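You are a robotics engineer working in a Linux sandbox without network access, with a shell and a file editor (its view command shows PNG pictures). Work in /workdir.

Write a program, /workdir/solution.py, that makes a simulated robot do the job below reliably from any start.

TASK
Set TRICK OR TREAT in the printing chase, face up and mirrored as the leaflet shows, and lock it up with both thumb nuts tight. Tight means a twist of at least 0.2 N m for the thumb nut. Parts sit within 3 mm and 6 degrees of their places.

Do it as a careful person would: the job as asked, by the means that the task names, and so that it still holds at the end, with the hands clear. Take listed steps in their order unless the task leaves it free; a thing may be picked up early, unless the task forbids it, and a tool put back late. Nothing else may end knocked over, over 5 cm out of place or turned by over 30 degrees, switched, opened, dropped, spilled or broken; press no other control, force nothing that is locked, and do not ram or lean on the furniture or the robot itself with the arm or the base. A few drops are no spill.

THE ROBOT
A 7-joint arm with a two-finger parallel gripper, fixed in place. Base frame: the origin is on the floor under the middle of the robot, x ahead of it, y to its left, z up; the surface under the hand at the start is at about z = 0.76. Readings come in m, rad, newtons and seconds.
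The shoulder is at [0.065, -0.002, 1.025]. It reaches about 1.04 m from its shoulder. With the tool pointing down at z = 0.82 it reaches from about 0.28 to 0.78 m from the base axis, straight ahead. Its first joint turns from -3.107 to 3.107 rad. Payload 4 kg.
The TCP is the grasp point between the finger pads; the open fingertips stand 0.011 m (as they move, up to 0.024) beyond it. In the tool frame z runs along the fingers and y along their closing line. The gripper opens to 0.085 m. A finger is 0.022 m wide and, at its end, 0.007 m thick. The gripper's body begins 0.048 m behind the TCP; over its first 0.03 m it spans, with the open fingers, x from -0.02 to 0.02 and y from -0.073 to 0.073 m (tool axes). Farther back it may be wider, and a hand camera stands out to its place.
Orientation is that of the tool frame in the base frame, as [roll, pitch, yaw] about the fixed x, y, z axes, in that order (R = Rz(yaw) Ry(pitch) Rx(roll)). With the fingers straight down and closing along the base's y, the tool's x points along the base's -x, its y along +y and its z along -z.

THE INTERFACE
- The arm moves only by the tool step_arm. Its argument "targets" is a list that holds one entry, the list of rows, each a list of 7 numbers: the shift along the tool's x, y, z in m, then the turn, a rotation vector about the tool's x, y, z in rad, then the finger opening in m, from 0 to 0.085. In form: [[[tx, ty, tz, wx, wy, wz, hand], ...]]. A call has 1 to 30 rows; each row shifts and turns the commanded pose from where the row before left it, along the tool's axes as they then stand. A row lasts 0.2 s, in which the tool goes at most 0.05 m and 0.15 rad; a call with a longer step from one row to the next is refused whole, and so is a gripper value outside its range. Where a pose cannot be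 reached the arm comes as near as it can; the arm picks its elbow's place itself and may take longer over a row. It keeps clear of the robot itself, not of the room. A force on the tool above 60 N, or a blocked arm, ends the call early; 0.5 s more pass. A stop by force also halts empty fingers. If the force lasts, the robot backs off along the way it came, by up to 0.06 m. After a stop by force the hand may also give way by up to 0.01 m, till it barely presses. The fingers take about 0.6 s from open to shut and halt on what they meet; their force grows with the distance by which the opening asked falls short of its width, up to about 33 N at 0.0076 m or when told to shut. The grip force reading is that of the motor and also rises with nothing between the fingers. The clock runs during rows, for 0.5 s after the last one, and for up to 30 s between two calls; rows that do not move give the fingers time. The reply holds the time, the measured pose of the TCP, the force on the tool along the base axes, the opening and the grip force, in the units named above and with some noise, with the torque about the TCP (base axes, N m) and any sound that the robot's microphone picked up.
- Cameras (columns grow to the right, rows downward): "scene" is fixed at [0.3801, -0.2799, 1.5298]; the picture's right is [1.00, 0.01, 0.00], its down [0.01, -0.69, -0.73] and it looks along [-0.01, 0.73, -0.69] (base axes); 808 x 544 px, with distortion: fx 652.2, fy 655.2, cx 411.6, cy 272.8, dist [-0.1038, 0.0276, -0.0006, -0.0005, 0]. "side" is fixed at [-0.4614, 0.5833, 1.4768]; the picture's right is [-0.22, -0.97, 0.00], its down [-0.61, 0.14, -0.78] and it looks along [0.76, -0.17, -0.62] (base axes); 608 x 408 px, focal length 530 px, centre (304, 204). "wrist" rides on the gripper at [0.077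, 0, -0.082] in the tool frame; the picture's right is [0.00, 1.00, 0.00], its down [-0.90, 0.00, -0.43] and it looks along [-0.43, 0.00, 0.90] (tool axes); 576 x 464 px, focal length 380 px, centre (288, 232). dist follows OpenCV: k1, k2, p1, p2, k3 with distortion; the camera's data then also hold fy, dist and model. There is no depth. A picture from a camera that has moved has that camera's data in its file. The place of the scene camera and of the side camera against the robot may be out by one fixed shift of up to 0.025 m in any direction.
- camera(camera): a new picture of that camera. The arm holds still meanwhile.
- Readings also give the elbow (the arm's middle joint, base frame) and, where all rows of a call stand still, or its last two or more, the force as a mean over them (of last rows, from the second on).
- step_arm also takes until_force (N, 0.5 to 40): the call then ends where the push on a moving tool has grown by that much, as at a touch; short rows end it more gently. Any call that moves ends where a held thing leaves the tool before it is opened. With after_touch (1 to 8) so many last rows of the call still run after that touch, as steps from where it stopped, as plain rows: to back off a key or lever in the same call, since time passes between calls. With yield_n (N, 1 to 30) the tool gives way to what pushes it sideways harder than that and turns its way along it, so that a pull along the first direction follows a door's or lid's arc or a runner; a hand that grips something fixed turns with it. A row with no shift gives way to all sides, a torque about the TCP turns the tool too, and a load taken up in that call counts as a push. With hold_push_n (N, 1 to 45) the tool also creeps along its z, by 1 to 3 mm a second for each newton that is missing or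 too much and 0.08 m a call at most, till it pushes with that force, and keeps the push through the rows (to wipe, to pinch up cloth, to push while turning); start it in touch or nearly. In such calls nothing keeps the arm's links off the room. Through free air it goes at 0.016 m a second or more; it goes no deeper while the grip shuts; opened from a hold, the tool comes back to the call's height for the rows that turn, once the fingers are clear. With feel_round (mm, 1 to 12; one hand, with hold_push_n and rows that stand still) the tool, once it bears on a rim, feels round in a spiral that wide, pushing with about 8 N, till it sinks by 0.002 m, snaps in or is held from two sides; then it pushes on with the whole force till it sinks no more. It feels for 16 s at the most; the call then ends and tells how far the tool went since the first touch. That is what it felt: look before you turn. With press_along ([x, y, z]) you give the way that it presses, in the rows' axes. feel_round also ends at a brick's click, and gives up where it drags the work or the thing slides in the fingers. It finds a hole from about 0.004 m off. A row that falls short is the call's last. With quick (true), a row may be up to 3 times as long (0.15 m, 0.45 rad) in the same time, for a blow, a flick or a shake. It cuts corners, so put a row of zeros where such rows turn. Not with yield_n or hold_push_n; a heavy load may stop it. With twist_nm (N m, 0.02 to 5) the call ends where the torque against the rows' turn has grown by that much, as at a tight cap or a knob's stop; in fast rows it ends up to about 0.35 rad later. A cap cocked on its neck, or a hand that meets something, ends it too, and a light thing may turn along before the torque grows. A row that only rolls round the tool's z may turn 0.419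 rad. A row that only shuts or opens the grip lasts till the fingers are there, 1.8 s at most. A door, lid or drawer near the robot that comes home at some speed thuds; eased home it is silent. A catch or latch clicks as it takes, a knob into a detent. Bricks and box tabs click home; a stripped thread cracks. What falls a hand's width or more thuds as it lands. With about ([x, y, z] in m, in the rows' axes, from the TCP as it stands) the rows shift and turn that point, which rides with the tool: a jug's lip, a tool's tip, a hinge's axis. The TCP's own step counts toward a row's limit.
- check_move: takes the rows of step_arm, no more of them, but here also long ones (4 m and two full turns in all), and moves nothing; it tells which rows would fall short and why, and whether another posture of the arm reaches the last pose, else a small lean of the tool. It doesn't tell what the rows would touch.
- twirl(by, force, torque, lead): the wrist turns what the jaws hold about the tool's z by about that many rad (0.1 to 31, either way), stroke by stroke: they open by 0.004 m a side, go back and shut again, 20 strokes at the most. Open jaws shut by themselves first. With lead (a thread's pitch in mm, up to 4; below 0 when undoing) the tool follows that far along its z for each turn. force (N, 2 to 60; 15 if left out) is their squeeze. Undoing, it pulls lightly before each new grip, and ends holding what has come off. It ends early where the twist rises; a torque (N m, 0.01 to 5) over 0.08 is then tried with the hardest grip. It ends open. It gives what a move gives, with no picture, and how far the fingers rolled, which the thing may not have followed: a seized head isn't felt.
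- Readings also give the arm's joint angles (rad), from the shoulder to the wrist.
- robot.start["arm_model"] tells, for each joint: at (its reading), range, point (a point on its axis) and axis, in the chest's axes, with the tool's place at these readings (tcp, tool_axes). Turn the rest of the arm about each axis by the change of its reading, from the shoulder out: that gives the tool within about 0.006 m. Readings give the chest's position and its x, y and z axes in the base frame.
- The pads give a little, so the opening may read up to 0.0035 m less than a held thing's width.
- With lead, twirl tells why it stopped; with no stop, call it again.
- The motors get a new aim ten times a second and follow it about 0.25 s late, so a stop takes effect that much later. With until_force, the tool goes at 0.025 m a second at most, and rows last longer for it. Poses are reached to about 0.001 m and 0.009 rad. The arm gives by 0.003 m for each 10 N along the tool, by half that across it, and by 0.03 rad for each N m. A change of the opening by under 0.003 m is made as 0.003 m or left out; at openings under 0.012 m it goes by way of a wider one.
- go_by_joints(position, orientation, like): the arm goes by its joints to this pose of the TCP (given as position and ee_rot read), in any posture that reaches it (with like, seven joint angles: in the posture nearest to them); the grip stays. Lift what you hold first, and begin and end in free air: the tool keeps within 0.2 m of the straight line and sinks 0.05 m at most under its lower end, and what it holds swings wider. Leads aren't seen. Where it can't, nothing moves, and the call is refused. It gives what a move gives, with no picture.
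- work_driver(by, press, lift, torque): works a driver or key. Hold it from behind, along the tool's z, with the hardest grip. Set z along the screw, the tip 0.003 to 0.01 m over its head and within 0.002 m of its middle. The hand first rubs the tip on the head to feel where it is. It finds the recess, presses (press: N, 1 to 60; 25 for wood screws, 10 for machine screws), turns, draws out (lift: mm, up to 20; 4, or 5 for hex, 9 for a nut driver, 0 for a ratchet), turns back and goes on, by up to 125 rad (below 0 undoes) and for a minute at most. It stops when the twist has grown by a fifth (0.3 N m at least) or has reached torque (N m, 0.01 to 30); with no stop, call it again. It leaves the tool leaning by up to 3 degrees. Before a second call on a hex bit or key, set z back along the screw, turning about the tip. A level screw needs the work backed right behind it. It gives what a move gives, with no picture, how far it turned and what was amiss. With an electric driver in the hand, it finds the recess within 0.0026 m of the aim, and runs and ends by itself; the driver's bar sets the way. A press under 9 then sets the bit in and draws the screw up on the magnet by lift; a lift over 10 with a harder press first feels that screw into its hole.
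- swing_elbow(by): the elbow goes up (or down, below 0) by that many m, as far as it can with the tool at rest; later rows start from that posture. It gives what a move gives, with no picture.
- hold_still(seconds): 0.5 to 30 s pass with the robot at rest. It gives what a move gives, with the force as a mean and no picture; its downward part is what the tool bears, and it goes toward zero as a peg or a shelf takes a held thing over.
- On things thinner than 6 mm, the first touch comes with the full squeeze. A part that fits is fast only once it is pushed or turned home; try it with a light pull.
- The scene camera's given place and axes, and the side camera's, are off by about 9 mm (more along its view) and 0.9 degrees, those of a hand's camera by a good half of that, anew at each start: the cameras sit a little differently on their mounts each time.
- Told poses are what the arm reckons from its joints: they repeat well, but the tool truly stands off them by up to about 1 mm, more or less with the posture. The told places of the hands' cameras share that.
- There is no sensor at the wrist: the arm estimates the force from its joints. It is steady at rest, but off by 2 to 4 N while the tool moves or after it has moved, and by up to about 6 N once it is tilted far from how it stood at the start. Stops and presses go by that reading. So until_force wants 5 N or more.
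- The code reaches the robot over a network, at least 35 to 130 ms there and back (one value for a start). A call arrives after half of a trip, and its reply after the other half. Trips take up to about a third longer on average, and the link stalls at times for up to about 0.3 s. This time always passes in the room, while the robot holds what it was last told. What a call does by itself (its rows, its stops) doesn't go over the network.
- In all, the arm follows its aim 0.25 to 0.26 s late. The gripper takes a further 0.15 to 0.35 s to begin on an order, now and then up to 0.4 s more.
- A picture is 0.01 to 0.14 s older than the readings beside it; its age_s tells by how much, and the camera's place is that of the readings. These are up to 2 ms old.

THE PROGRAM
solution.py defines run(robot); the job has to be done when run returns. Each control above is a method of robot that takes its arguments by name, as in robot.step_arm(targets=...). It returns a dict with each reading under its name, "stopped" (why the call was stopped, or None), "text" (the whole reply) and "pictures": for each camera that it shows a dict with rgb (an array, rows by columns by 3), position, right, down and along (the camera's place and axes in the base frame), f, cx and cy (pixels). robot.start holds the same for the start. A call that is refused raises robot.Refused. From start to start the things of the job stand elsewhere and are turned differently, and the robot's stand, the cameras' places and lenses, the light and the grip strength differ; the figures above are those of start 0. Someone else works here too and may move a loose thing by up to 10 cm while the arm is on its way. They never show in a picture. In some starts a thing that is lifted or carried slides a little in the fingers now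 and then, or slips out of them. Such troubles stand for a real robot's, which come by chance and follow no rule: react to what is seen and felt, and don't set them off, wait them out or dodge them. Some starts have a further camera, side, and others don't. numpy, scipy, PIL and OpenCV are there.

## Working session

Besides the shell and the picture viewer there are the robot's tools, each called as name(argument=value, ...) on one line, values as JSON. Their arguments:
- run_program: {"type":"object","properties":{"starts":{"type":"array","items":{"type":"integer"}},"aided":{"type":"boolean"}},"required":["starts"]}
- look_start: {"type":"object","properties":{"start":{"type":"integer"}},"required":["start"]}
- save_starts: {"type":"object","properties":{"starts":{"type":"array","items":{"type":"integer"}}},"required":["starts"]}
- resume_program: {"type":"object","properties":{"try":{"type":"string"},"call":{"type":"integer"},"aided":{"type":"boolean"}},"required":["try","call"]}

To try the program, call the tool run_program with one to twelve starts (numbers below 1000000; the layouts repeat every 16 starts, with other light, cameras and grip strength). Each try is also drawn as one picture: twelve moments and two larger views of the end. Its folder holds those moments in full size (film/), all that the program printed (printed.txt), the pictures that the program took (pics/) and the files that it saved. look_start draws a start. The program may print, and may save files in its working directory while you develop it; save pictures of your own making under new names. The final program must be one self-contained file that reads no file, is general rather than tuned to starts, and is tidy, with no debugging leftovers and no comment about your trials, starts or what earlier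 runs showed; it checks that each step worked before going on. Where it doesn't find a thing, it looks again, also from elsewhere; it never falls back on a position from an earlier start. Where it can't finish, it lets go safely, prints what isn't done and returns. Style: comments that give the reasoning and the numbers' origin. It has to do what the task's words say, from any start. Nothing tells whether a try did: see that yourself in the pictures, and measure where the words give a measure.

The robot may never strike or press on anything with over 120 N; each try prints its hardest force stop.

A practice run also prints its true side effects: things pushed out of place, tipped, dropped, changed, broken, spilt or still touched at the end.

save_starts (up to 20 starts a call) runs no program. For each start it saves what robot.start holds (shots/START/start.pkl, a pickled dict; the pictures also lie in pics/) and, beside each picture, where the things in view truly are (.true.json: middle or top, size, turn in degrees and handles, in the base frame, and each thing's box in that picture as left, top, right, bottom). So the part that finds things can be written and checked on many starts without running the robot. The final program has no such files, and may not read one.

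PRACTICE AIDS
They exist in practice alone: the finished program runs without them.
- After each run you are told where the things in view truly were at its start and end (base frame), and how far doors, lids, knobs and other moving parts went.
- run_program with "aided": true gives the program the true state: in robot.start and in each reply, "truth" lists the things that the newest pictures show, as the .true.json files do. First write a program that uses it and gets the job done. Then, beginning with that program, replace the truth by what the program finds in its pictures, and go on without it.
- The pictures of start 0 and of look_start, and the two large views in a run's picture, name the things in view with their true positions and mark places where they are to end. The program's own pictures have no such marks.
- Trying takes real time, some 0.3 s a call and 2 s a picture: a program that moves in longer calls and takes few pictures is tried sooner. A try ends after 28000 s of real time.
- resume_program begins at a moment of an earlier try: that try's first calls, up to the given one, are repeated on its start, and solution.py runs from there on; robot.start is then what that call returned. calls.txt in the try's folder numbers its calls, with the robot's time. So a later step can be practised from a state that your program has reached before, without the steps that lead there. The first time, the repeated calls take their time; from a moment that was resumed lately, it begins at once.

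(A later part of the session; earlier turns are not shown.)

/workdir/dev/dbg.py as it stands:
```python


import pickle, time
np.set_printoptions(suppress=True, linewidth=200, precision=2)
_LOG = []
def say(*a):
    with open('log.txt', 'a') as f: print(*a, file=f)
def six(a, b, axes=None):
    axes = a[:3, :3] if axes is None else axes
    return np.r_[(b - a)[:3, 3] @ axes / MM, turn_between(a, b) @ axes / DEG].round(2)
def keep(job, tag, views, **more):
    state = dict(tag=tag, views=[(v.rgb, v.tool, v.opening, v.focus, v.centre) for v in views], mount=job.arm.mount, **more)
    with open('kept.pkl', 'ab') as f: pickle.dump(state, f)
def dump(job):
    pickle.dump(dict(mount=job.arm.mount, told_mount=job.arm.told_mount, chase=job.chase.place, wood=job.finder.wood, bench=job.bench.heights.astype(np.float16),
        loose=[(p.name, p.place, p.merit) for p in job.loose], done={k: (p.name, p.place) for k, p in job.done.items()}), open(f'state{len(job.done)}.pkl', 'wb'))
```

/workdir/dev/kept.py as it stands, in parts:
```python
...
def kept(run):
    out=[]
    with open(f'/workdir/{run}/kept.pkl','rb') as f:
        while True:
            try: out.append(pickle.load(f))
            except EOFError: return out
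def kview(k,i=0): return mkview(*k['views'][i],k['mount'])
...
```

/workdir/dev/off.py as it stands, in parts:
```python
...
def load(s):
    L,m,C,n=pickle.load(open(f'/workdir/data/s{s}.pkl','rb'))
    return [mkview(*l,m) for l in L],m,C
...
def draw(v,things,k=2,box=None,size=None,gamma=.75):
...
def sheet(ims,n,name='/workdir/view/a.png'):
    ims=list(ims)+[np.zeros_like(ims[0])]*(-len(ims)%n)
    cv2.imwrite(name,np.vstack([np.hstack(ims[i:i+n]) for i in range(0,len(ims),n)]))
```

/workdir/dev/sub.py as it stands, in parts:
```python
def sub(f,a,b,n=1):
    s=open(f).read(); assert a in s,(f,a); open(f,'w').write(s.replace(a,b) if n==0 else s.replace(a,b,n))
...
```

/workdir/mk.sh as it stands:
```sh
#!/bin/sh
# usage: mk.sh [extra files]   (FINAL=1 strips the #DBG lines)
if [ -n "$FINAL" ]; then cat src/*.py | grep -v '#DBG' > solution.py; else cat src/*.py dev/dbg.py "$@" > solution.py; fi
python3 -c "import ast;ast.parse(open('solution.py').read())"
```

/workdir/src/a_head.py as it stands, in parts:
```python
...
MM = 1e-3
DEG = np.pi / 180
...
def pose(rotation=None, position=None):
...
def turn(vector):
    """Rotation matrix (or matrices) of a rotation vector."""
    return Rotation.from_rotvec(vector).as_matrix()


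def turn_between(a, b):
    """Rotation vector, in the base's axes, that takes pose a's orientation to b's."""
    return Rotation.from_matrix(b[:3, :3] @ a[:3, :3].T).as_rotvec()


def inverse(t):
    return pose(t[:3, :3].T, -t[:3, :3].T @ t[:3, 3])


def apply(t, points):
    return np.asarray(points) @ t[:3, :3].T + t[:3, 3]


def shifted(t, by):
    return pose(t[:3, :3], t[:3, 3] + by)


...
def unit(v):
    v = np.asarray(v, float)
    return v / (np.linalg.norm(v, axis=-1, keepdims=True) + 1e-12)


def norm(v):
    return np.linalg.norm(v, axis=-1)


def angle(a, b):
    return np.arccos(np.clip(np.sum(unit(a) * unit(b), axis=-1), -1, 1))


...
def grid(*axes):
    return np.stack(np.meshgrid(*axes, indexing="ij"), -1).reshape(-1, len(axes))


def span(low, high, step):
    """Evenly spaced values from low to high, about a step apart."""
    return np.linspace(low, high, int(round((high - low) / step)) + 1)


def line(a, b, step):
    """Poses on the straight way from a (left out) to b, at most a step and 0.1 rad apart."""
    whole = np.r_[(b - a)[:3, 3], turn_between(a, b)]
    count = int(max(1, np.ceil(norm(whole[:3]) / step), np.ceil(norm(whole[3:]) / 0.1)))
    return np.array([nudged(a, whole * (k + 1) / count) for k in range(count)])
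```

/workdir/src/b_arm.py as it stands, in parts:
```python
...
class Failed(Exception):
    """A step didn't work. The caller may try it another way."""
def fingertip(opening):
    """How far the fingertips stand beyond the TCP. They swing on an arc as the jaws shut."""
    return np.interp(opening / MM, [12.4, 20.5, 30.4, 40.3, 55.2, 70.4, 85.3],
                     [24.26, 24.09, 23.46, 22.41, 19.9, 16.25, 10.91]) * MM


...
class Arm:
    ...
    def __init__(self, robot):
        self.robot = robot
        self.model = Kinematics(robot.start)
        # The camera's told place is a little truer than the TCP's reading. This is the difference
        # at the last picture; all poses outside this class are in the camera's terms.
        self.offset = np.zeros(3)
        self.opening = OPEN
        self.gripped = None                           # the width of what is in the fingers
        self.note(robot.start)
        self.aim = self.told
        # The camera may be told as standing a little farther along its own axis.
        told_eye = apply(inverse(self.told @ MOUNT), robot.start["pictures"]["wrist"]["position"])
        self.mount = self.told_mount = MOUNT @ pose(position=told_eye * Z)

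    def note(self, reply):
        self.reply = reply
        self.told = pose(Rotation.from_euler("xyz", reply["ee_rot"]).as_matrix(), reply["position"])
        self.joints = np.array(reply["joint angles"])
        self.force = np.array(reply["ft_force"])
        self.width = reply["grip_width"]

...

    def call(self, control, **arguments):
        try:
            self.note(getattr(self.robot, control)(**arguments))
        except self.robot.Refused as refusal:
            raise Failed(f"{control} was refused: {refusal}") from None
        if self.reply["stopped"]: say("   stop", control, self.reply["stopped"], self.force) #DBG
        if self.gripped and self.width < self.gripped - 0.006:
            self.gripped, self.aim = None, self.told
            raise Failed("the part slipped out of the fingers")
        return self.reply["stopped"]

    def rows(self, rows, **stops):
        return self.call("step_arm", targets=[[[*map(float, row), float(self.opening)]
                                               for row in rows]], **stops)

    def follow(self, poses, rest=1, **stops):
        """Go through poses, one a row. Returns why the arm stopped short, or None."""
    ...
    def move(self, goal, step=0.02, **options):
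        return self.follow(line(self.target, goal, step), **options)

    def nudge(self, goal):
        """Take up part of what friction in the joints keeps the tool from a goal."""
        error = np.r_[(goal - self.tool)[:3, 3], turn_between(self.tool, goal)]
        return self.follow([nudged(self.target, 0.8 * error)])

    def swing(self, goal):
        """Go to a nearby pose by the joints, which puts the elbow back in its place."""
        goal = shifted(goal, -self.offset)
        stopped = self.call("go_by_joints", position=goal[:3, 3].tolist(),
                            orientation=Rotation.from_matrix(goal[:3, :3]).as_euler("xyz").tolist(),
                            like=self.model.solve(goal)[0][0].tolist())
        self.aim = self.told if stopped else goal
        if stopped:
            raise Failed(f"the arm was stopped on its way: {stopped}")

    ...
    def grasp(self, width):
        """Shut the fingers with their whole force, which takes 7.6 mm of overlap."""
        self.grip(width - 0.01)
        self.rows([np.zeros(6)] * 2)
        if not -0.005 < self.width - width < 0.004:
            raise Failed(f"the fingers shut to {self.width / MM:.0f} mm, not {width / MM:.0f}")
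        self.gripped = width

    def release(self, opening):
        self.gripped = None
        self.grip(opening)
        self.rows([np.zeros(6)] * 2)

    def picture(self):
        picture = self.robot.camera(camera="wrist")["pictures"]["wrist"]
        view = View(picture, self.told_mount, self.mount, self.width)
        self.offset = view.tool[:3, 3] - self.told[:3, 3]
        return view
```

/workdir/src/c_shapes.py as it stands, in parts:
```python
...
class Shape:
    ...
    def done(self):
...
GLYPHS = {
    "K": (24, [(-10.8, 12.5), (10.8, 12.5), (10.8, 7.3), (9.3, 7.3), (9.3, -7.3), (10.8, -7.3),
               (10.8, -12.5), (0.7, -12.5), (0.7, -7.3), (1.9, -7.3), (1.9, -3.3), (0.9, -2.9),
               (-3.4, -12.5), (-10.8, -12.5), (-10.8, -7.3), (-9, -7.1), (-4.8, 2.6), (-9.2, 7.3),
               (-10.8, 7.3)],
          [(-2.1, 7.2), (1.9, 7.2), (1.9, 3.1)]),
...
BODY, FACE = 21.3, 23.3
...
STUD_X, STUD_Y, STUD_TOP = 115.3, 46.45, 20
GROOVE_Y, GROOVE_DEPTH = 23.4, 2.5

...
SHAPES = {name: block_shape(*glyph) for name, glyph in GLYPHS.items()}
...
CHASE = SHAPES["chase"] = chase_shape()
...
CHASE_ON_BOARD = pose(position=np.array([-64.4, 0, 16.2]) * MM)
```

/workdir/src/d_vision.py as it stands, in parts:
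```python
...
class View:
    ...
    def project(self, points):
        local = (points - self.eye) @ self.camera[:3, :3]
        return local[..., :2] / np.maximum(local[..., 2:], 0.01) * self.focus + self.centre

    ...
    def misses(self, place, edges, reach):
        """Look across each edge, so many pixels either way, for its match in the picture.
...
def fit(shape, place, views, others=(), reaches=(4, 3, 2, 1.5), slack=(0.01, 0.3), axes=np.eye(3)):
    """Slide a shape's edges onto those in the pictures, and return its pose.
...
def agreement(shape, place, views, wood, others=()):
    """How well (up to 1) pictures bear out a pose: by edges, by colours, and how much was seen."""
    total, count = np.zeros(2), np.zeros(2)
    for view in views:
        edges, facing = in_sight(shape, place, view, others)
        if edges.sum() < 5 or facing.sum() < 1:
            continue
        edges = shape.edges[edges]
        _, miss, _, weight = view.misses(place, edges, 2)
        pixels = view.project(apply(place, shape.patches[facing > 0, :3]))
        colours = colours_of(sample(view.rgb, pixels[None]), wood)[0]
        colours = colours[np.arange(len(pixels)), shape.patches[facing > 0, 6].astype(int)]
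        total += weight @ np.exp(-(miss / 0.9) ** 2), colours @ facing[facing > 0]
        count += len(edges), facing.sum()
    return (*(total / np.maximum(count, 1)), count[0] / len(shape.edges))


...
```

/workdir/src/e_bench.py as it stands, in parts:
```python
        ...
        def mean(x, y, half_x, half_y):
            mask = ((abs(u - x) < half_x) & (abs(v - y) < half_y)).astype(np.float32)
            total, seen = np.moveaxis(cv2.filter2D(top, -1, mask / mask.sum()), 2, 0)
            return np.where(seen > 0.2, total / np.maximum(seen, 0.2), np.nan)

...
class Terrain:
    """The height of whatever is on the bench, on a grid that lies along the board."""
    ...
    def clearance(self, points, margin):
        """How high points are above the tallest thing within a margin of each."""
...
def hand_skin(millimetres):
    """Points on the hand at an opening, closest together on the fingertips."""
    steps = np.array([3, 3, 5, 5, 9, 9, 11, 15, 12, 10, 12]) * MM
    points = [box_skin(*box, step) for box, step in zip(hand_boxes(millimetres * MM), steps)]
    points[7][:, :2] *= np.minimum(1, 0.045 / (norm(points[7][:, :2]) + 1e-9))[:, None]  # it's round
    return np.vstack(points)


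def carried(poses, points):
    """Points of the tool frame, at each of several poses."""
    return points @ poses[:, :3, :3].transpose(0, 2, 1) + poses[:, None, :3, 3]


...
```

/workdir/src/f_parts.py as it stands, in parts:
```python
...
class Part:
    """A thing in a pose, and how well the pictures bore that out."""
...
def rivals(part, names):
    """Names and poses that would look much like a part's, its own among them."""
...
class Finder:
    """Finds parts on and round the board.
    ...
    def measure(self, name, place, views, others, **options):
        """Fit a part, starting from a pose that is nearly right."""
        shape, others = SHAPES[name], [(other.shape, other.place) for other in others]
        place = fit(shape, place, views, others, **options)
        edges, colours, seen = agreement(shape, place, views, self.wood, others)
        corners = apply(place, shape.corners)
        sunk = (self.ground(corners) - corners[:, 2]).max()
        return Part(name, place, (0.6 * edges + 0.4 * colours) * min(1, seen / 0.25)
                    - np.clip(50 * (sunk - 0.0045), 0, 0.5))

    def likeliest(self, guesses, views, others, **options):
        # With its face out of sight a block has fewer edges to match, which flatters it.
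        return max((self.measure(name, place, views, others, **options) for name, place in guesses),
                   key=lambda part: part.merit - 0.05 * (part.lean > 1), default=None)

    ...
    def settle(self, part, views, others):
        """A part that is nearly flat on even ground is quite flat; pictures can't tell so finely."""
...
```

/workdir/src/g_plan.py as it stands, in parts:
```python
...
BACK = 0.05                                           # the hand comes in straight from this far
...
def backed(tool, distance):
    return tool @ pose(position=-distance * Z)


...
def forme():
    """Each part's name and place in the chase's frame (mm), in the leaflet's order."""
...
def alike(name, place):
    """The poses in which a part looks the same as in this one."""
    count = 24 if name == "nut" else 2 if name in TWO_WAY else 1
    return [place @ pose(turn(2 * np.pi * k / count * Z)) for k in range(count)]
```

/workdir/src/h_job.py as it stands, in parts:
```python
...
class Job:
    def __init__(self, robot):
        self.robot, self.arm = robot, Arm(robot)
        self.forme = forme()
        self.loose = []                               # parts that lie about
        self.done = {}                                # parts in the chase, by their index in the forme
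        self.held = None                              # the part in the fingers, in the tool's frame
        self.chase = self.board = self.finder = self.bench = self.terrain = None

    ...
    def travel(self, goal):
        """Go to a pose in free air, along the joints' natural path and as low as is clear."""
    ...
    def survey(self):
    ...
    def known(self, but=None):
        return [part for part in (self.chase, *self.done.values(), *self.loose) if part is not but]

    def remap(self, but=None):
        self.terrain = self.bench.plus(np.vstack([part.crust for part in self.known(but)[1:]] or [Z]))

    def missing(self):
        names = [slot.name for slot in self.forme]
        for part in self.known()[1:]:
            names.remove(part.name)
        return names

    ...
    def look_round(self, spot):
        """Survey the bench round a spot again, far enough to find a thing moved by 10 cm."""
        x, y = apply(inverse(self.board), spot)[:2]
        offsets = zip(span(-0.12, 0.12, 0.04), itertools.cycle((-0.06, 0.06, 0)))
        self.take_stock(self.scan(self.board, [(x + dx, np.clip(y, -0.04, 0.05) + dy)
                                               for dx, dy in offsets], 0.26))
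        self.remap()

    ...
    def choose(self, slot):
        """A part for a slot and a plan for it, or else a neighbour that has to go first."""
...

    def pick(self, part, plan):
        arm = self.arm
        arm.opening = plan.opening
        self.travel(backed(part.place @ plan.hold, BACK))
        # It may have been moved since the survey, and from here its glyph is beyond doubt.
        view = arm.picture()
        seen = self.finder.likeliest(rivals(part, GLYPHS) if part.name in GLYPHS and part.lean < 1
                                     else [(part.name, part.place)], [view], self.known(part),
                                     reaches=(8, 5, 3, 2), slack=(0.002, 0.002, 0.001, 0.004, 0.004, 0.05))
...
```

View /workdir/start0/pics/000_scene.png

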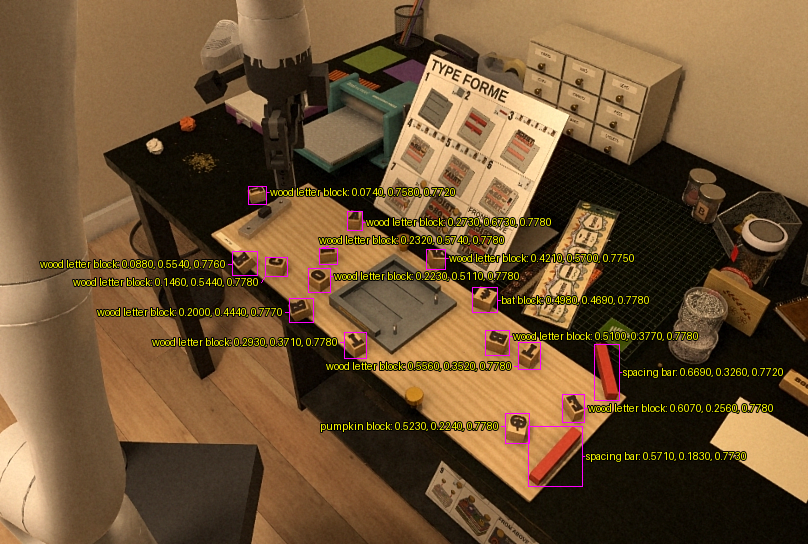

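```bash
cd /workdir && mkdir -p bak && cp -r src bak/src_0200 && cat dev/sub.py && python3 - <<'EOF'
import re
p='src/h_job.py'; s=open(p).read()
a=s.index("    def pick(self, part, plan):")
s=s[:a]+'''    def inspect(self, part, view, **options):
        """A part as one close picture shows it. From here a block's glyph is beyond doubt."""
        guesses = rivals(part, [part.name, *self.missing()]) if part.name in GLYPHS and part.lean < 1 \\
            else [(part.name, part.place)]
        return self.finder.likeliest(guesses, [view], self.known(), reaches=(8, 5, 3, 2), **options)

    def pick(self, part, plan):
        arm = self.arm
        arm.opening = plan.opening
        self.travel(backed(part.place @ plan.hold, BACK))
        self.loose.remove(part)
        self.lost = part.middle
        view = arm.picture()
        seen = self.inspect(part, view, slack=(0.002, 0.002, 0.001, 0.004, 0.004, 0.05))
        say(f"pick {part.name} lean {part.lean / DEG:.0f} last {plan.last} tilt {angle(arm.tool[:3, 2], -Z) / DEG:.0f} t={arm.reply['time']:.0f} #{arm.calls} seen", seen.name, round(seen.merit, 2), six(part.place, seen.place, np.eye(3))) #DBG
        keep(self, "pick", [view], parts=[(seen.name, seen.place)]) #DBG
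        place = min(alike(part.name, seen.place), key=lambda p: norm(turn_between(p, part.place)))
        if seen.merit < 0.55 or seen.name != part.name or norm(turn_between(place, part.place)) > 0.3:
            raise Failed(f"the {part.name} isn't lying as it was")
        self.remap()
        tool = place @ plan.hold
        arm.move(backed(tool, 0.03), rest=0)
        if arm.move(tool, step=0.005, until_force=10):
            raise Failed(f"the fingers met something on their way to the {part.name}")
        arm.grasp(plan.width)
        say("  width", round(arm.width / MM, 1), "of", plan.width / MM, six(tool, arm.tool), arm.force) #DBG
        # The pads centre the part between them, but not along them.
        short = apply(inverse(arm.tool), tool[:3, 3]) * [1, 0, 1]
        self.held = Part(part.name, shifted(inverse(plan.hold), short))
        skin = hand_skin(round(plan.width / MM))
        for way in (unit(Z - tool[:3, 2]), -tool[:3, 2]):
            path = line(tool, shifted(tool, BACK * way), 0.008)
            if self.terrain.clearance(carried(path, skin), 0.003).min() > 0:
                break
        if arm.follow(path):
            raise Failed(f"the {part.name} couldn't be lifted")

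    def in_hand(self, view):
        """Measure the held part. The pads fix all but its slide and its turn between them."""
        name, place, axes = self.held.name, view.tool @ self.held.place, view.tool[:3, :3]
        options = dict(axes=axes, reaches=(6, 4, 3, 2, 1.5))
        part = self.finder.measure(name, place, [view], [], **options,
                                   slack=np.array([0.3, 0.3, 0.1, 5, 3, 10]) * MM)
        pivot = apply(view.tool, (fingertip(self.arm.width) - 0.005) * Z)
        slides = [pose(turn(pitch * axes[:, 1]), pivot + axes @ [x, 0, z]) @ shifted(place, -pivot)
                  for x, z, pitch in grid(span(-0.004, 0.004, 0.004), span(0, 0.01, 0.005),
                                          span(-0.3, 0.3, 0.15))]
        slid = self.finder.likeliest([(name, slide) for slide in slides], [view], [], **options,
                                     slack=np.array([3, 0.5, 3, 10, 100, 10]) * MM)
        say("  in hand", round(part.merit, 2), six(place, part.place, axes), "or", round(slid.merit, 2), six(place, slid.place, axes)) #DBG
        if slid.merit > part.merit + 0.08:
            say("  SLID") #DBG
            part = slid
        self.held = Part(name, inverse(view.tool) @ part.place, part.merit)
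        return part

    def put_down(self, place):
        """Rest the held part on the board, and see how it came to lie."""
        arm, name = self.arm, self.held.name
        self.travel(shifted(place @ inverse(self.held.place), 0.03 * Z))
        view = arm.picture()
        self.in_hand(view)
        keep(self, "hand", [view], parts=[(name, view.tool @ self.held.place)]) #DBG
        tool = place @ inverse(self.held.place)
        arm.move(shifted(tool, 0.008 * Z), rest=0)
        arm.move(shifted(tool, -0.001 * Z), step=0.002, until_force=6)
        say("  down", six(tool, arm.tool, np.eye(3)), arm.force) #DBG
        self.let_go(0.012)
        view = arm.picture()
        part = self.finder.settle(self.inspect(Part(name, place), view), [view], self.known())
        say("  put", part.name, round(part.merit, 2), six(place, part.place, np.eye(3))) #DBG
        keep(self, "put", [view], parts=[(part.name, part.place)]) #DBG
        if part.merit < 0.6:
            raise Failed(f"the {name} didn't stay as it was put")
        self.loose.append(part)
        self.remap()

    def let_go(self, wider):
        arm = self.arm
        self.held, self.lost = None, arm.tool[:3, 3]
        arm.release(arm.width + wider)
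        arm.move(backed(arm.target, BACK), step=0.012)

    def aim_at(self, goal):
        """The tool's pose that brings the held part to a goal in the chase's frame.

        Both are measured in one picture.
        """
        view = self.arm.picture()
        part = self.in_hand(view)
        chase = fit(CHASE, self.chase.place, [view], [(p.shape, p.place) for p in self.known()[1:] + [part]],
                    slack=(0.003, 0.003, 0.0005, 0.001, 0.001, 0.01))
        say("  chase", six(self.chase.place, chase), "part", six(chase @ goal, part.place, chase[:3, :3])) #DBG
        keep(self, "hover", [view], parts=[(part.name, part.place), ("chase", chase)]) #DBG
        return chase @ goal @ inverse(self.held.place)

    def lower(self, goal):
        """Lower the held part to a goal in the chase's frame. Returns the tool's pose there."""
        arm, name, up = self.arm, self.held.name, self.chase.place[:3, 2]
        rim = {"bar": 0, "lock": FACE, "nut": STUD_TOP}.get(name, 12.5) * MM - goal[2, 3]
        self.travel(shifted(self.chase.place @ goal @ inverse(self.held.place), (0.038 - goal[2, 3]) * up))
        tool = self.aim_at(goal)
        for sideways in (0, 0, 0.6, -0.6):
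            arm.move(shifted(tool, (rim + 0.004) * up), step=0.005, until_force=10)
            tool = self.aim_at(goal)
            aim = shifted(tool, sideways * MM * self.chase.place[:3, 1])
            path = np.r_[line(arm.target, shifted(aim, (rim + 0.002) * up), 0.002),
                         line(shifted(aim, (rim + 0.002) * up), shifted(aim, -0.0015 * up), 0.0018)]
            arm.follow(path, until_force=7)
            say(f"  down #{arm.calls}", six(tool, arm.tool, self.chase.place[:3, :3]), arm.force) #DBG
            if (arm.tool - tool)[:3, 3] @ up < 0.003 or name == "nut":
                return tool
        raise Failed(f"the {name} didn't go down into its place")

    def tighten(self):
        arm = self.arm
        arm.gripped = None
        for _ in range(4):
            stopped = arm.call("twirl", by=20, force=15, torque=0.3, lead=1)
            say(f"  twirl #{arm.calls}", arm.reply["text"]) #DBG
            arm.aim, arm.opening = arm.told, arm.width
            keep(self, "twirl", [arm.picture()], parts=[]) #DBG
            if stopped:
                break

    def insert(self, slot, goal):
        """Set the held part in its place, and see that it sits there."""
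        arm, name, axes = self.arm, slot.name, self.chase.place[:3, :3]
        # A block comes down a little to the right of its place, and then closes up its row.
        gap = 0.004 * (name in GLYPHS)
        tool = self.lower(shifted(inverse(self.chase.place) @ goal, gap * X))
        if gap:
            arm.move(shifted(tool, -(gap + 0.0015) * axes[:, 0]), step=0.0015)
            say("  slid", six(shifted(tool, -gap * axes[:, 0]), arm.tool, axes), arm.force) #DBG
            arm.move(shifted(arm.target, 0.001 * axes[:, 0]), rest=0)
        if name == "nut":
            self.tighten()
        self.let_go(0.007)
        view = arm.picture()
        part = self.inspect(Part(name, goal), view, axes=axes,
                            slack=np.array([3, 3, 0.2, 2, 2, 100]) * MM)
        say("  set", part.name, round(part.merit, 2), six(goal, part.place, axes)) #DBG
        keep(self, "set", [view], parts=[(part.name, part.place)]) #DBG
        return part

    def recover(self):
        """After a mishap: get the hand free and empty, and find the part again."""
        arm = self.arm
        if arm.gripped:
            raise Failed("still holding")
        if self.held:
            self.held, self.lost = None, arm.tool[:3, 3]
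        arm.release(max(arm.opening, arm.width + 0.008))
        arm.move(backed(arm.target, 0.02), step=0.01, rest=0)
        arm.move(shifted(arm.target, 0.04 * Z))
        self.remap()
        self.look_round(self.lost)

    def fill(self, index):
        slot = self.forme[index]
        for _ in range(10):
            part, plan = self.choose(slot)
            try:
                self.pick(part, plan)
                if not plan.last:
                    self.put_down(plan.place)
                    continue
                self.done[index] = self.insert(slot, plan.place)
                self.remap()
                return
            except Failed as failure:
                print(f"Trying again, as {failure}.")
                say("FAILED", failure, f"#{self.arm.calls}") #DBG
                self.recover()
        raise Failed(f"the {slot.name} couldn't be set")
'''
s=s.replace('''        self.chase = self.board = self.finder''','''        self.lost = None                              # where to look for a part after a mishap
        self.chase = self.board = self.finder''')
open(p,'w').write(s)
p='src/b_arm.py'; s=open(p).read()
a=s.index("    def nudge(self"); b=s.index("    def swing(self")
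s=s[:a]+s[b:]
s=s.replace('''        self.gripped = None                           # the width''','''        self.calls = 0 #DBG
        self.gripped = None                           # the width''')
s=s.replace('''    def call(self, control, **arguments):
''','''    def call(self, control, **arguments):
        self.calls += 1 #DBG
''')
s=s.replace('''    def picture(self):
''','''    def picture(self):
        self.calls += 1 #DBG
        if norm((self.told - self.aim)[:3, 3]) > 0.0015: say("   resync", six(self.aim, self.told, np.eye(3))) #DBG
        # After a stop the commanded pose is only known roughly. In free air the reading gives it.
        if norm((self.told - self.aim)[:3, 3]) > 0.0015:
            self.aim = self.told
''')
open(p,'w').write(s)
p='src/c_shapes.py'; s=open(p).read()
s=s.replace("GROOVE_Y, GROOVE_DEPTH = 23.4, 2.5","GROOVE_Y, GROOVE_DEPTH = 23.4, 3")
open(p,'w').write(s)
EOF
cat > dev/main1.py <<'EOF'

def run(robot):
    job=Job(robot); job.survey(); dump(job)
    for k in range(19):
        job.fill(k); dump(job)
EOF
sed -i 's/^def dump(job):/def dump(job):\n    say(f"-- done {len(job.done)} #{job.arm.calls}")/' dev/dbg.py
./mk.sh dev/main1.py
```

```text
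def sub(f,a,b,n=1):
    s=open(f).read(); assert a in s,(f,a); open(f,'w').write(s.replace(a,b) if n==0 else s.replace(a,b,n))
def between(f,a,b,new):
    s=open(f).read(); i=s.index(a); j=s.index(b,i) if b else len(s); open(f,'w').write(s[:i]+new+s[j:])
```

run_program(starts=[16,19])

```text
start 16: the program crashed; ended at 1140 s after 686 calls; force stops 0; side effects: none; picture: runs/013_start16/film.png
truly, at the start (base frame, m): spacing bar middle [0.571, 0.182, 0.773], turned 46.0 degrees; spacing bar middle [0.669, 0.326, 0.772], turned 88.0 degrees; wood letter block middle [0.422, 0.569, 0.775], turned -168.0 degrees; wood letter block middle [0.146, 0.544, 0.778], turned -103.0 degrees; wood letter block middle [0.233, 0.573, 0.778], turned 101.0 degrees; wood letter block middle [0.51, 0.377, 0.778], turned 65.0 degrees; wood letter block middle [0.293, 0.371, 0.778], turned -144.0 degrees; pumpkin block middle [0.523, 0.223, 0.778], turned 164.0 degrees; wood letter block middle [0.089, 0.554, 0.776], turned 128.0 degrees; wood letter block middle [0.223, 0.511, 0.778], turned 49.0 degrees; bat block middle [0.499, 0.469, 0.778], turned 62.0 degrees; wood letter block middle [0.074, 0.758, 0.772], turned -63.0 degrees; wood letter block middle [0.274, 0.672, 0.778], turned -8.0 degrees; wood letter block middle [0.607, 0.256, 0.778], turned 21.0 degrees; wood letter block middle [0.2, 0.444, 0.777], turned -72.0 degrees; wood letter block middle [0.556, 0.351, 0.778], turned 143.0 degrees
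truly, at the end (base frame, m): spacing bar middle [0.356, 0.491, 0.78], turned -45.0 degrees; spacing bar middle [0.323, 0.457, 0.78], turned 135.0 degrees; wood letter block middle [0.346, 0.534, 0.788], turned -45.0 degrees; wood letter block middle [0.361, 0.518, 0.788], turned -45.0 degrees; wood letter block middle [0.373, 0.507, 0.788], turned -45.0 degrees; wood letter block middle [0.386, 0.494, 0.788], turned -45.0 degrees; wood letter block middle [0.334, 0.413, 0.788], turned -45.0 degrees; pumpkin block middle [0.313, 0.501, 0.788], turned -45.0 degrees; wood letter block middle [0.319, 0.428, 0.788], turned -45.0 degrees; wood letter block middle [0.346, 0.468, 0.788], turned -45.0 degrees; bat block middle [0.364, 0.45, 0.788], turned -45.0 degrees; wood letter block middle [0.4, 0.479, 0.788], turned -45.0 degrees; wood letter block middle [0.293, 0.455, 0.788], turned -45.0 degrees; wood letter block middle [0.306, 0.441, 0.788], turned -45.0 degrees; wood letter block middle [0.33, 0.484, 0.788], turned -45.0 degrees; wood letter block middle [0.278, 0.469, 0.788], turned -45.0 degrees
Trying again, as the nut isn't lying as it was.
Trying again, as the nut isn't lying as it was.
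Trying again, as the nut isn't lying as it was.
Trying again, as the nut isn't lying as it was.
Trying again, as the nut isn't lying as it was.
Trying again, as the nut isn't lying as it was.
Trying again, as the nut isn't lying as it was.
Trying again, as the nut isn't lying as it was.
Trying again, as the nut isn't lying as it was.
Trying again, as the nut isn't lying as it was.
Traceback (most recent call last):
  File "solution.py", line 1752, in run
    job.fill(k); dump(job)
    ~~~~~~~~^^^
  File "solution.py", line 1730, in fill
    raise Failed(f"the {slot.name} couldn't be set")
<run_path>.Failed: the nut couldn't be set

start 19: the program crashed; ended at 1139 s after 682 calls; force stops 0; side effects: none; picture: runs/013_start19/film.png
truly, at the start (base frame, m): spacing bar middle [0.622, 0.111, 0.771], turned -179.0 degrees; spacing bar middle [0.533, 0.339, 0.773], turned -52.0 degrees; wood letter block middle [0.117, 0.659, 0.778], turned -58.0 degrees; wood letter block middle [0.211, 0.674, 0.778], turned -153.0 degrees; wood letter block middle [0.331, 0.559, 0.778], turned 142.0 degrees; wood letter block middle [0.543, 0.079, 0.778], turned -22.0 degrees; wood letter block middle [0.096, 0.723, 0.772], turned -80.0 degrees; pumpkin block middle [0.484, 0.1, 0.778], turned -27.0 degrees; wood letter block middle [0.156, 0.417, 0.777], turned -66.0 degrees; wood letter block middle [0.495, 0.417, 0.777], turned 118.0 degrees; bat block middle [0.255, 0.598, 0.778], turned -101.0 degrees; wood letter block middle [0.298, 0.3, 0.778], turned -38.0 degrees; wood letter block middle [0.259, 0.511, 0.778], turned 92.0 degrees; wood letter block middle [0.394, 0.173, 0.772], turned -135.0 degrees; wood letter block middle [0.341, 0.252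, 0.778], turned -14.0 degrees; wood letter block middle [0.499, 0.255, 0.778], turned -114.0 degrees
truly, at the end (base frame, m): spacing bar middle [0.323, 0.387, 0.78], turned 135.0 degrees; spacing bar middle [0.356, 0.42, 0.78], turned 135.0 degrees; wood letter block middle [0.346, 0.463, 0.788], turned -45.0 degrees; wood letter block middle [0.361, 0.448, 0.788], turned -45.0 degrees; wood letter block middle [0.373, 0.436, 0.788], turned -45.0 degrees; wood letter block middle [0.385, 0.423, 0.788], turned -45.0 degrees; wood letter block middle [0.279, 0.399, 0.788], turned -45.0 degrees; pumpkin block middle [0.313, 0.43, 0.788], turned -45.0 degrees; wood letter block middle [0.319, 0.357, 0.788], turned -45.0 degrees; wood letter block middle [0.346, 0.397, 0.788], turned 135.0 degrees; bat block middle [0.364, 0.379, 0.788], turned -45.0 degrees; wood letter block middle [0.334, 0.342, 0.788], turned -45.0 degrees; wood letter block middle [0.293, 0.384, 0.788], turned -45.0 degrees; wood letter block middle [0.306, 0.371, 0.788], turned -45.0 degrees; wood letter block middle [0.33, 0.413, 0.788], turned -45.0 degrees; wood letter block middle [0.4, 0.408, 0.788], turned -45.0 degrees
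Trying again, as the nut isn't lying as it was.
Trying again, as the nut isn't lying as it was.
Trying again, as the nut isn't lying as it was.
Trying again, as the nut isn't lying as it was.
Trying again, as the nut isn't lying as it was.
Trying again, as the nut isn't lying as it was.
Trying again, as the nut isn't lying as it was.
Trying again, as the nut isn't lying as it was.
Trying again, as the nut isn't lying as it was.
Trying again, as the nut isn't lying as it was.
Traceback (most recent call last):
  File "solution.py", line 1752, in run
    job.fill(k); dump(job)
    ~~~~~~~~^^^
  File "solution.py", line 1730, in fill
    raise Failed(f"the {slot.name} couldn't be set")
<run_path>.Failed: the nut couldn't be set
```

```bash
cd /workdir; for s in 16 19; do echo == $s; grep -E "FAILED|SLID|resync|stop|pick nut|pick lock|^stock" runs/013_start$s/log.txt | cut -c1-150 | head -14; done; grep -A12 "pick lock" runs/013_start16/log.txt | cut -c1-170; cat dev/kept.py
```

```text
== 16
   resync [-0.65  0.96  1.32 -0.21 -0.12 -0.11]
stock: missing [] [('O', 0.82, 0), ('bat', 0.85, 2), ('K', 0.86, 14), ('R', 0.76, 0), ('T', 0.88, 1), ('C', 0.81, 0), ('R', 0.81, 19), ('bar', 0.88, 0
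  SLID
  SLID
   stop step_arm stopped in row 12: the force on the tool changed by as much as was asked; the commanded pose now lies on the row's line, as far along
  SLID
pick lock lean 0 last True tilt 0 t=748 #433 seen lock 0.65 [-0.77  1.02 -0.41 -0.03 -0.01 -0.08]
pick nut lean 1 last True tilt 1 t=783 #453 seen nut 0.49 [-0.1   0.49 -0.09 -0.02 -0.01  0.24]
FAILED the nut isn't lying as it was #453
stock: missing [] [('nut', 0.8, 2), ('nut', 0.84, 4)]
pick nut lean 2 last True tilt 2 t=820 #475 seen nut 0.45 [-0.4   0.09 -0.71  0.02 -0.03  0.04]
FAILED the nut isn't lying as it was #475
stock: missing [] [('nut', 0.84, 4), ('nut', 0.78, 2)]
pick nut lean 2 last True tilt 2 t=868 #502 seen nut 0.42 [-0.69  0.11 -0.41  0.07 -0.02  0.08]
== 19
stock: missing [] [('T', 0.89, 0), ('A', 0.82, 0), ('T', 0.9, 1), ('C', 0.84, 1), ('R', 0.88, 1), ('bat', 0.87, 0), ('pumpkin', 0.82, 1), ('O', 0.84, 
   resync [-0.66 -0.6  -1.63 -0.11 -0.07 -0.01]
  SLID
   stop step_arm stopped in row 12: the force on the tool changed by as much as was asked; the commanded pose now lies on the row's line, as far along
  SLID
   stop step_arm stopped in row 12: the force on the tool changed by as much as was asked; the commanded pose now lies on the row's line, as far along
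   resync [-0.75  0.38 -1.61 -0.2  -0.35 -0.07]
   stop step_arm stopped in row 12: the force on the tool changed by as much as was asked; the commanded pose now lies on the row's line, as far along
   stop step_arm stopped in row 12: the force on the tool changed by as much as was asked; the commanded pose now lies on the row's line, as far along
   resync [-0.15  0.88  1.23 -0.01 -0.23  0.01]
  SLID
pick lock lean 5 last True tilt 4 t=722 #426 seen lock 0.7 [ 0.23  0.6  -1.16  0.09  0.04  0.11]
pick nut lean 0 last True tilt 0 t=753 #443 seen nut 0.44 [ 0.44  0.82 -1.16  0.01 -0.    0.45]
FAILED the nut isn't lying as it was #443
pick lock lean 0 last True tilt 0 t=748 #433 seen lock 0.65 [-0.77  1.02 -0.41 -0.03 -0.01 -0.08]
  width 24.0 of 24.0 [-0.02  0.34 -0.2   0.01 -0.01 -0.24] [2.3 0.  0.3]
  in hand 0.52 [-0.33 -0.01 -0.06  0.04 -0.01  0.3 ] or 0.59 [ 0.01  0.08 -0.88 -0.26 -0.43  0.16]
  chase [-0.64  0.01 -0.47 -0.    0.    0.04] part [ 1.3  -0.08 38.34 -0.18 -0.24 -0.43]
  in hand 0.54 [ 0.03 -0.08 -0.04  0.11 -0.02  0.05] or 0.61 [ 0.34  0.13 -0.79 -0.16 -0.46 -0.06]
  chase [-0.63  0.17 -0.29 -0.    0.01  0.04] part [-0.14 -0.05 27.39  0.06 -0.02  0.05]
  down #447 [-0.11  0.91 -0.31 -0.22  0.06  0.03] [0.3 0.  2.1]
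  set lock 0.59 [-1.29  0.5  -0.15  0.01  0.01 -0.22]
-- done 17 #451
pick nut lean 1 last True tilt 1 t=783 #453 seen nut 0.49 [-0.1   0.49 -0.09 -0.02 -0.01  0.24]
FAILED the nut isn't lying as it was #453
stock: missing [] [('nut', 0.8, 2), ('nut', 0.84, 4)]
pick nut lean 2 last True tilt 2 t=820 #475 seen nut 0.45 [-0.4   0.09 -0.71  0.02 -0.03  0.04]
exec(open('dev/off.py').read())
def kept(run):
    out=[]
    with open(f'/workdir/{run}/kept.pkl','rb') as f:
        while True:
            try: out.append(pickle.load(f))
            except EOFError: return out
def kview(k,i=0): return mkview(*k['views'][i],k['mount'])
if __name__=='__main__':
    K=kept(sys.argv[1])
    if len(sys.argv)==2: print(' '.join(f"{i}:{k['tag']}-{k['parts'][0][0]}" for i,k in enumerate(K)))
    else:
        idx=list(map(int,sys.argv[2:])); ims=[]
        for i in idx:
            v=kview(K[i]); ims.append(draw(v,[(SHAPES[n],p) for n,p in K[i]['parts']],k=1.25,box=np.array([88,60,400,400])))
        sheet(ims,3)
```

```bash
cd /workdir && export OMP_NUM_THREADS=1 OPENCV_FOR_THREADS_NUM=1; grep -m1 "stop step_arm" runs/013_start16/log.txt; for s in 16 19; do echo == $s; grep -E "^pick|in hand|down|slid|set|put" runs/013_start$s/log.txt | awk '/^pick/{n=$2} /in hand/{h=$0} /down|set|put/{printf "%s %s\n", n, $0}' | grep -v "^bar" | cut -c1-110 | grep -E "set|put" | awk '{printf "%s %s %s %s %s | ", $1,$2,$4,$5,$6}'; echo; grep -B1 SLID runs/013_start$s/log.txt | grep hand | cut -c1-140; done; python3 dev/kept.py runs/013_start16 | tr ' ' '\n' | tail -16 | tr '\n' ' '; cat dev/off.py | sed -n 1,40p
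```

```text
   stop step_arm stopped in row 12: the force on the tool changed by as much as was asked; the commanded pose now lies on the row's line, as far along as the tool got [-1.4  1.3  1.2]
== 16
K set 0.77 [-0.51 -0.38 | C set 0.68 [ 0.32 | I set 0.82 [ 0.27 | R set 0.78 [-0.08 -0.03 | T set 0.94 [-0.05 0.58 | pumpkin set 0.84 [ 0.16 | R set 0.8 [-0.1 -0.33 | O set 0.74 [ 0.15 | bat set 0.88 [-0.4 -0.36 | T set 0.86 [ 0.06 | A set 0.79 [ 0.14 | E set 0.81 [-0.11 0.25 | R set 0.79 [ 0.14 | T set 0.82 [-0.37 0.16 | lock set 0.59 [-1.29 0.5 | 
  in hand 0.7 [-0.17 -0.   -0.03 -0.03  0.05  0.08] or 0.78 [ 0.73  0.02 -1.43 -0.19  0.01  0.07]
  in hand 0.51 [-0.09 -0.08 -0.02 -0.04 -0.02  0.08] or 0.66 [ 0.46  0.04 -1.55  0.17 -1.94 -0.13]
  in hand 0.54 [-0.36  0.01 -0.04  0.04 -0.04 -0.08] or 0.67 [-0.49 -0.01 -0.85  0.22 -1.84 -0.11]
== 19
K set 0.87 [ 0.74 | C set 0.73 [ 0.64 | I set 0.83 [ 0.46 | R set 0.86 [ 0.49 | T set 0.85 [ 0.32 | pumpkin set 0.84 [ 0.53 | R set 0.84 [ 1.04 | O set 0.84 [ -0.53 | bat set 0.86 [ 0.07 | T set 0.91 [ 0.18 | A set 0.85 [-0.25 0.61 | E set 0.78 [ 0.17 | R set 0.81 [ 0.07 | T put 0.86 [-0.23 0.23 | T set 0.84 [ 0.03 | lock set 0.44 [-0.96 -0.24 | 
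  in hand 0.55 [-0.19  0.   -0.02  0.04 -0.05 -0.02] or 0.7 [ 0.19 -0.01 -1.34  0.06 -1.3   0.07]
  in hand 0.44 [ 0.78  0.    0.07 -0.   -0.08  0.03] or 0.7 [ 1.49 -0.02  2.27 -0.03  3.47 -0.02]
  in hand 0.71 [-0.08  0.08 -0.02 -0.05  0.04  0.03] or 0.79 [ 0.99 -0.09 -0.92  0.09  1.06 -0.13]
62:hover-T 63:set-T 64:pick-lock 65:hover-lock 66:hover-lock 67:set-lock 68:pick-nut 69:pick-nut 70:pick-nut 71:pick-nut 72:pick-nut 73:pick-nut 74:pick-nut 75:pick-nut 76:pick-nut 77:pick-nut import glob,pickle,json,time,sys
for f in sorted(glob.glob('/workdir/src/*.py')): exec(compile(open(f).read(),f,'exec'))
np.set_printoptions(suppress=True,linewidth=170,precision=3)
ORDER=['bar','bar']+'K C I R T pumpkin R O bat T A E R T'.split()
def load(s):
    L,m,C,n=pickle.load(open(f'/workdir/data/s{s}.pkl','rb'))
    return [mkview(*l,m) for l in L],m,C
def mkview(rgb,tool,opening,focus,centre,m):
    v=View.__new__(View); v.rgb,v.tool,v.opening,v.focus,v.centre=rgb,tool,opening,focus,centre; v.tone=tone_of(rgb); v.mount_at(m); return v
NEW=[16,17,18,19,20,21,22,23,24,25,26,28,29,30]
def truth(s):
    T=json.load(open(f'/workdir/shots/{s%16}/pics/000_scene.true.json'))['things']; assert len(T)==16,len(T)
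    return list(zip(ORDER,T))
def draw(v,things,k=2,box=None,size=None,gamma=.75):
    im=(255*(v.rgb[:,:,::-1]/255.)**gamma).astype(np.uint8)
    U=[v.project(apply(p,s.edges[in_sight(s,p,v)[0],:3])) for s,p in things]
    if box is None:
        s,p=things[0]; c=v.project(apply(p,s.middle)); h=1.5*s.radius*v.focus/norm(v.eye-p[:3,3]); box=(c[0]-h,c[1]-h,2*h,2*h)
        if size: k=size/(2*h)
    im=cv2.warpAffine(im,np.array([[k,0,-k*box[0]],[0,k,-k*box[1]]],float),(int(round(box[2]*k)),int(round(box[3]*k))),flags=cv2.INTER_CUBIC)
    for uv in U:
        for q in (uv-box[:2])*k:
            if np.abs(q).max()<1e4: cv2.circle(im,(int(q[0]*16),int(q[1]*16)),10,(0,255,0),-1,cv2.LINE_AA,4)
    return im
def sheet(ims,n,name='/workdir/view/a.png'):
    ims=list(ims)+[np.zeros_like(ims[0])]*(-len(ims)%n)
    cv2.imwrite(name,np.vstack([np.hstack(ims[i:i+n]) for i in range(0,len(ims),n)]))
```

```bash
cd /workdir && export OMP_NUM_THREADS=1 OPENCV_FOR_THREADS_NUM=1; rm -f view/a.png; python3 - <<'EOF'
import sys; sys.argv=['x']
exec(open('dev/kept.py').read().split("if __name__")[0])
K=kept('runs/013_start16'); K2=kept('runs/013_start19')
ims=[]
for k in (K[64],K[66],K[67]):
    ims.append(draw(kview(k),[(SHAPES[n],p) for n,p in k['parts'][:1]],k=.85,box=np.array([0,0,576,464])))
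for k in (K[68],K2[-1],[k for k in K2 if k['tag']=='set'][-1]):
    v=kview(k); n,p=k['parts'][0]; c=v.project(apply(p,SHAPES[n].middle))
    ims.append(draw(v,[(SHAPES[n],p)],k=.85*3,box=np.array([c[0]-96,c[1]-77,192,464/3])) if n=='nut' else draw(v,[(SHAPES[n],p)],k=.85,box=np.array([0,0,576,464])))
sheet(ims,3)
EOF
```

```text
(no output)
```

View /workdir/view/a.png

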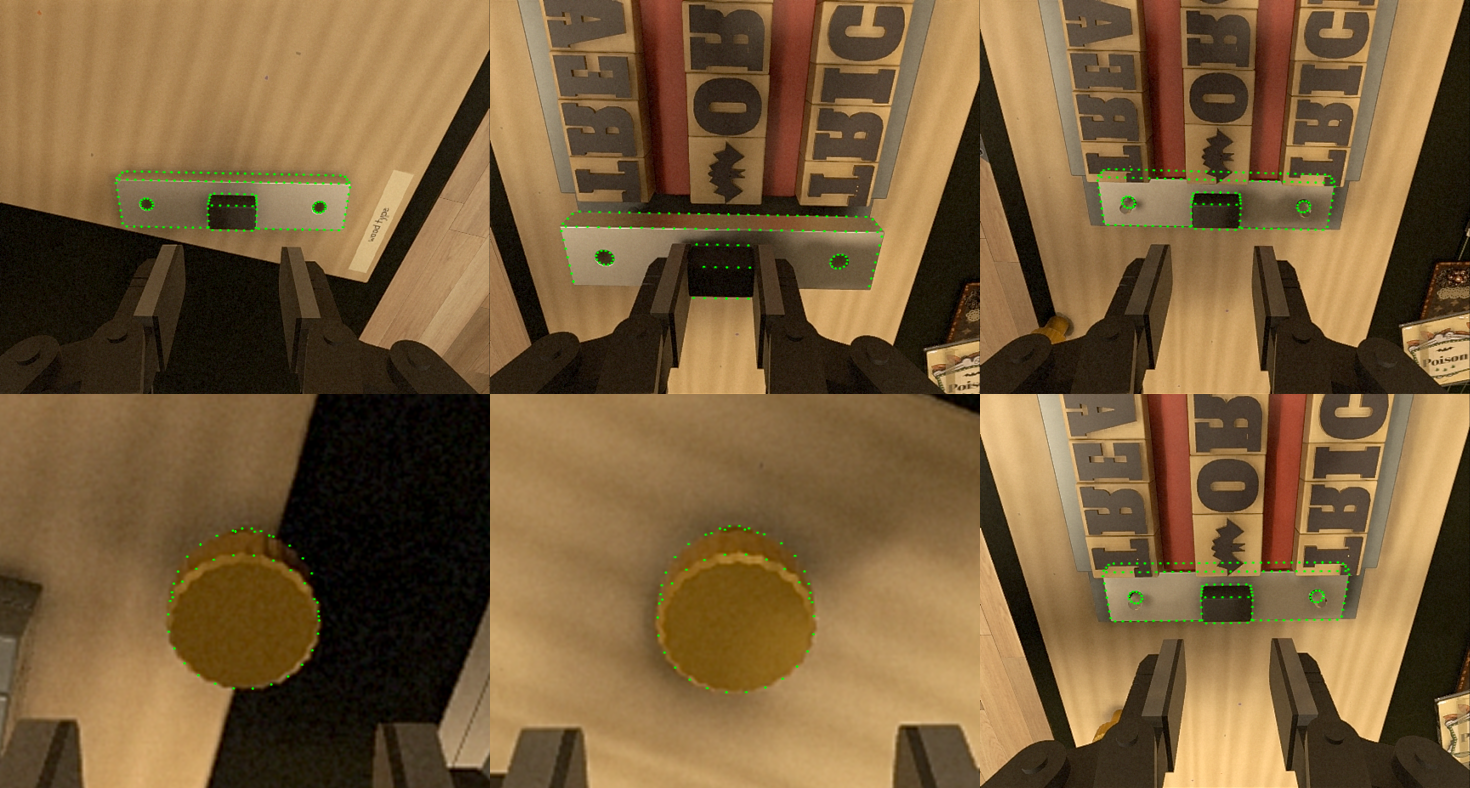

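```bash
cd /workdir && export OMP_NUM_THREADS=1 OPENCV_FOR_THREADS_NUM=1; cat > dev/t_ag.py <<'EOF'
import sys
exec(open('dev/kept.py').read().split("if __name__")[0])
for run in sys.argv[1:]:
    K=kept(run); st=pickle.load(open(f'{run}/state0.pkl','rb')); rows={}
    for k in K:
        if not k['parts']: continue
        n,p=k['parts'][0]; v=kview(k)
        rows.setdefault((k['tag'],n if n in('nut','lock','bar') else 'block'),[]).append(agreement(SHAPES[n],p,[v],st['wood']))
    for key,r in rows.items(): r=np.array(r); print(key,len(r),'min',r.min(0).round(2),'mean',r.mean(0).round(2))
EOF
python3 dev/t_ag.py runs/013_start16 runs/013_start19
```

```text
('pick', 'bar') 2 min [0.84 1.   0.53] mean [0.85 1.   0.53]
('hover', 'bar') 4 min [0.73 0.66 0.36] mean [0.78 0.67 0.36]
('set', 'bar') 2 min [0.78 1.   0.53] mean [0.78 1.   0.53]
('pick', 'block') 14 min [0.6  0.8  0.73] mean [0.77 0.95 0.76]
('hover', 'block') 28 min [0.54 0.31 0.54] mean [0.67 0.61 0.61]
('set', 'block') 14 min [0.56 0.68 0.73] mean [0.69 0.85 0.76]
('pick', 'lock') 1 min [0.67 0.63 0.68] mean [0.67 0.63 0.68]
('hover', 'lock') 2 min [0.61 0.38 0.5 ] mean [0.63 0.38 0.5 ]
('set', 'lock') 1 min [0.42 0.47 0.68] mean [0.42 0.47 0.68]
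('pick', 'nut') 10 min [0.55 0.88 0.15] mean [0.67 0.95 0.15]
('pick', 'bar') 2 min [0.84 1.   0.53] mean [0.88 1.   0.53]
('hover', 'bar') 4 min [0.7  0.79 0.36] mean [0.78 0.84 0.37]
('set', 'bar') 2 min [0.72 1.   0.53] mean [0.79 1.   0.53]
('pick', 'block') 15 min [0.61 0.79 0.73] mean [0.78 0.95 0.76]
('hover', 'block') 28 min [0.54 0.54 0.57] mean [0.65 0.76 0.61]
('set', 'block') 14 min [0.56 0.76 0.73] mean [0.68 0.89 0.76]
('hand', 'block') 1 min [0.77 0.81 0.45] mean [0.77 0.81 0.45]
('put', 'block') 1 min [0.77 0.99 0.73] mean [0.77 0.99 0.73]
('pick', 'lock') 1 min [0.77 0.6  0.68] mean [0.77 0.6  0.68]
('hover', 'lock') 2 min [0.66 0.14 0.5 ] mean [0.68 0.16 0.5 ]
('set', 'lock') 1 min [0.41 0.13 0.68] mean [0.41 0.13 0.68]
('pick', 'nut') 10 min [0.56 0.99 0.15] mean [0.67 1.   0.15]
```

```bash
cd /workdir && sed -n '450,453p' runs/013_start16/calls.txt | cut -c1-140; python3 - <<'EOF'
exec(open('dev/sub.py').read())
sub('src/f_parts.py',"min(1, seen / 0.25)","min(1, seen / min(0.25, 0.1 * len(views)))")
sub('src/d_vision.py','''        _, miss, _, weight = view.misses(place, edges, 2)
''','''        # The shapes are true to about 0.5 mm, which from close by is more than a pixel.
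        fair = max(0.9, 0.5 * MM * view.focus / norm(view.eye - place[:3, 3]))
        _, miss, _, weight = view.misses(place, edges, 3 if fair > 1.2 else 2)
''')
sub('src/d_vision.py',"(miss / 0.9) ** 2","(miss / fair) ** 2")
open('dev/dbg.py','a').write('''
def resume(robot, run, n, s):
    now = robot.start
    start = pickle.load(open(f'/workdir/shots/{s}/start.pkl', 'rb'))
    robot.start = start
    job = Job(robot); arm = job.arm
    st = pickle.load(open(f'/workdir/runs/{run}/state{n}.pkl', 'rb'))
    arm.mount, arm.told_mount = st['mount'], st['told_mount']
    if 'position' not in now: now = robot.hold_still(seconds=0.5)
    arm.note(now); arm.aim = arm.told; arm.opening = arm.width
    job.chase = Part('chase', st['chase']); job.board = st['chase'] @ inverse(CHASE_ON_BOARD)
    job.finder = Finder.__new__(Finder); job.finder.board, job.finder.wood = job.board, st['wood']
    job.bench = Terrain(job.board, st['bench'].astype(np.float32))
    job.loose = [Part(*p) for p in st['loose']]; job.done = {k: Part(*p) for k, p in st['done'].items()}
    job.remap(); arm.picture()
    return job
''')
EOF
cat > dev/main2.py <<'EOF'

def run(robot):
    job=resume(robot,'013_start16',17,16)
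    for k in (17,18):
        job.fill(k); dump(job)
EOF
ls shots | tr '\n' ' '; ./mk.sh dev/main2.py
```

```text
450 780.1 s step_arm
451 780.2 s camera
452 783.0 s step_arm
453 783.1 s camera
0 1 10 1001 11 12 13 14 15 16 19 2 20002 22 23 25 3 300013 36 4 42 46 5 6 7 8 9 
```

save_starts(starts=[16,19])

```text
shots/16: start.pkl, pics/000_scene.true.json, pics/000_wrist.true.json, pics/000_side.true.json
shots/19: start.pkl, pics/000_scene.true.json, pics/000_wrist.true.json, pics/000_side.true.json
```

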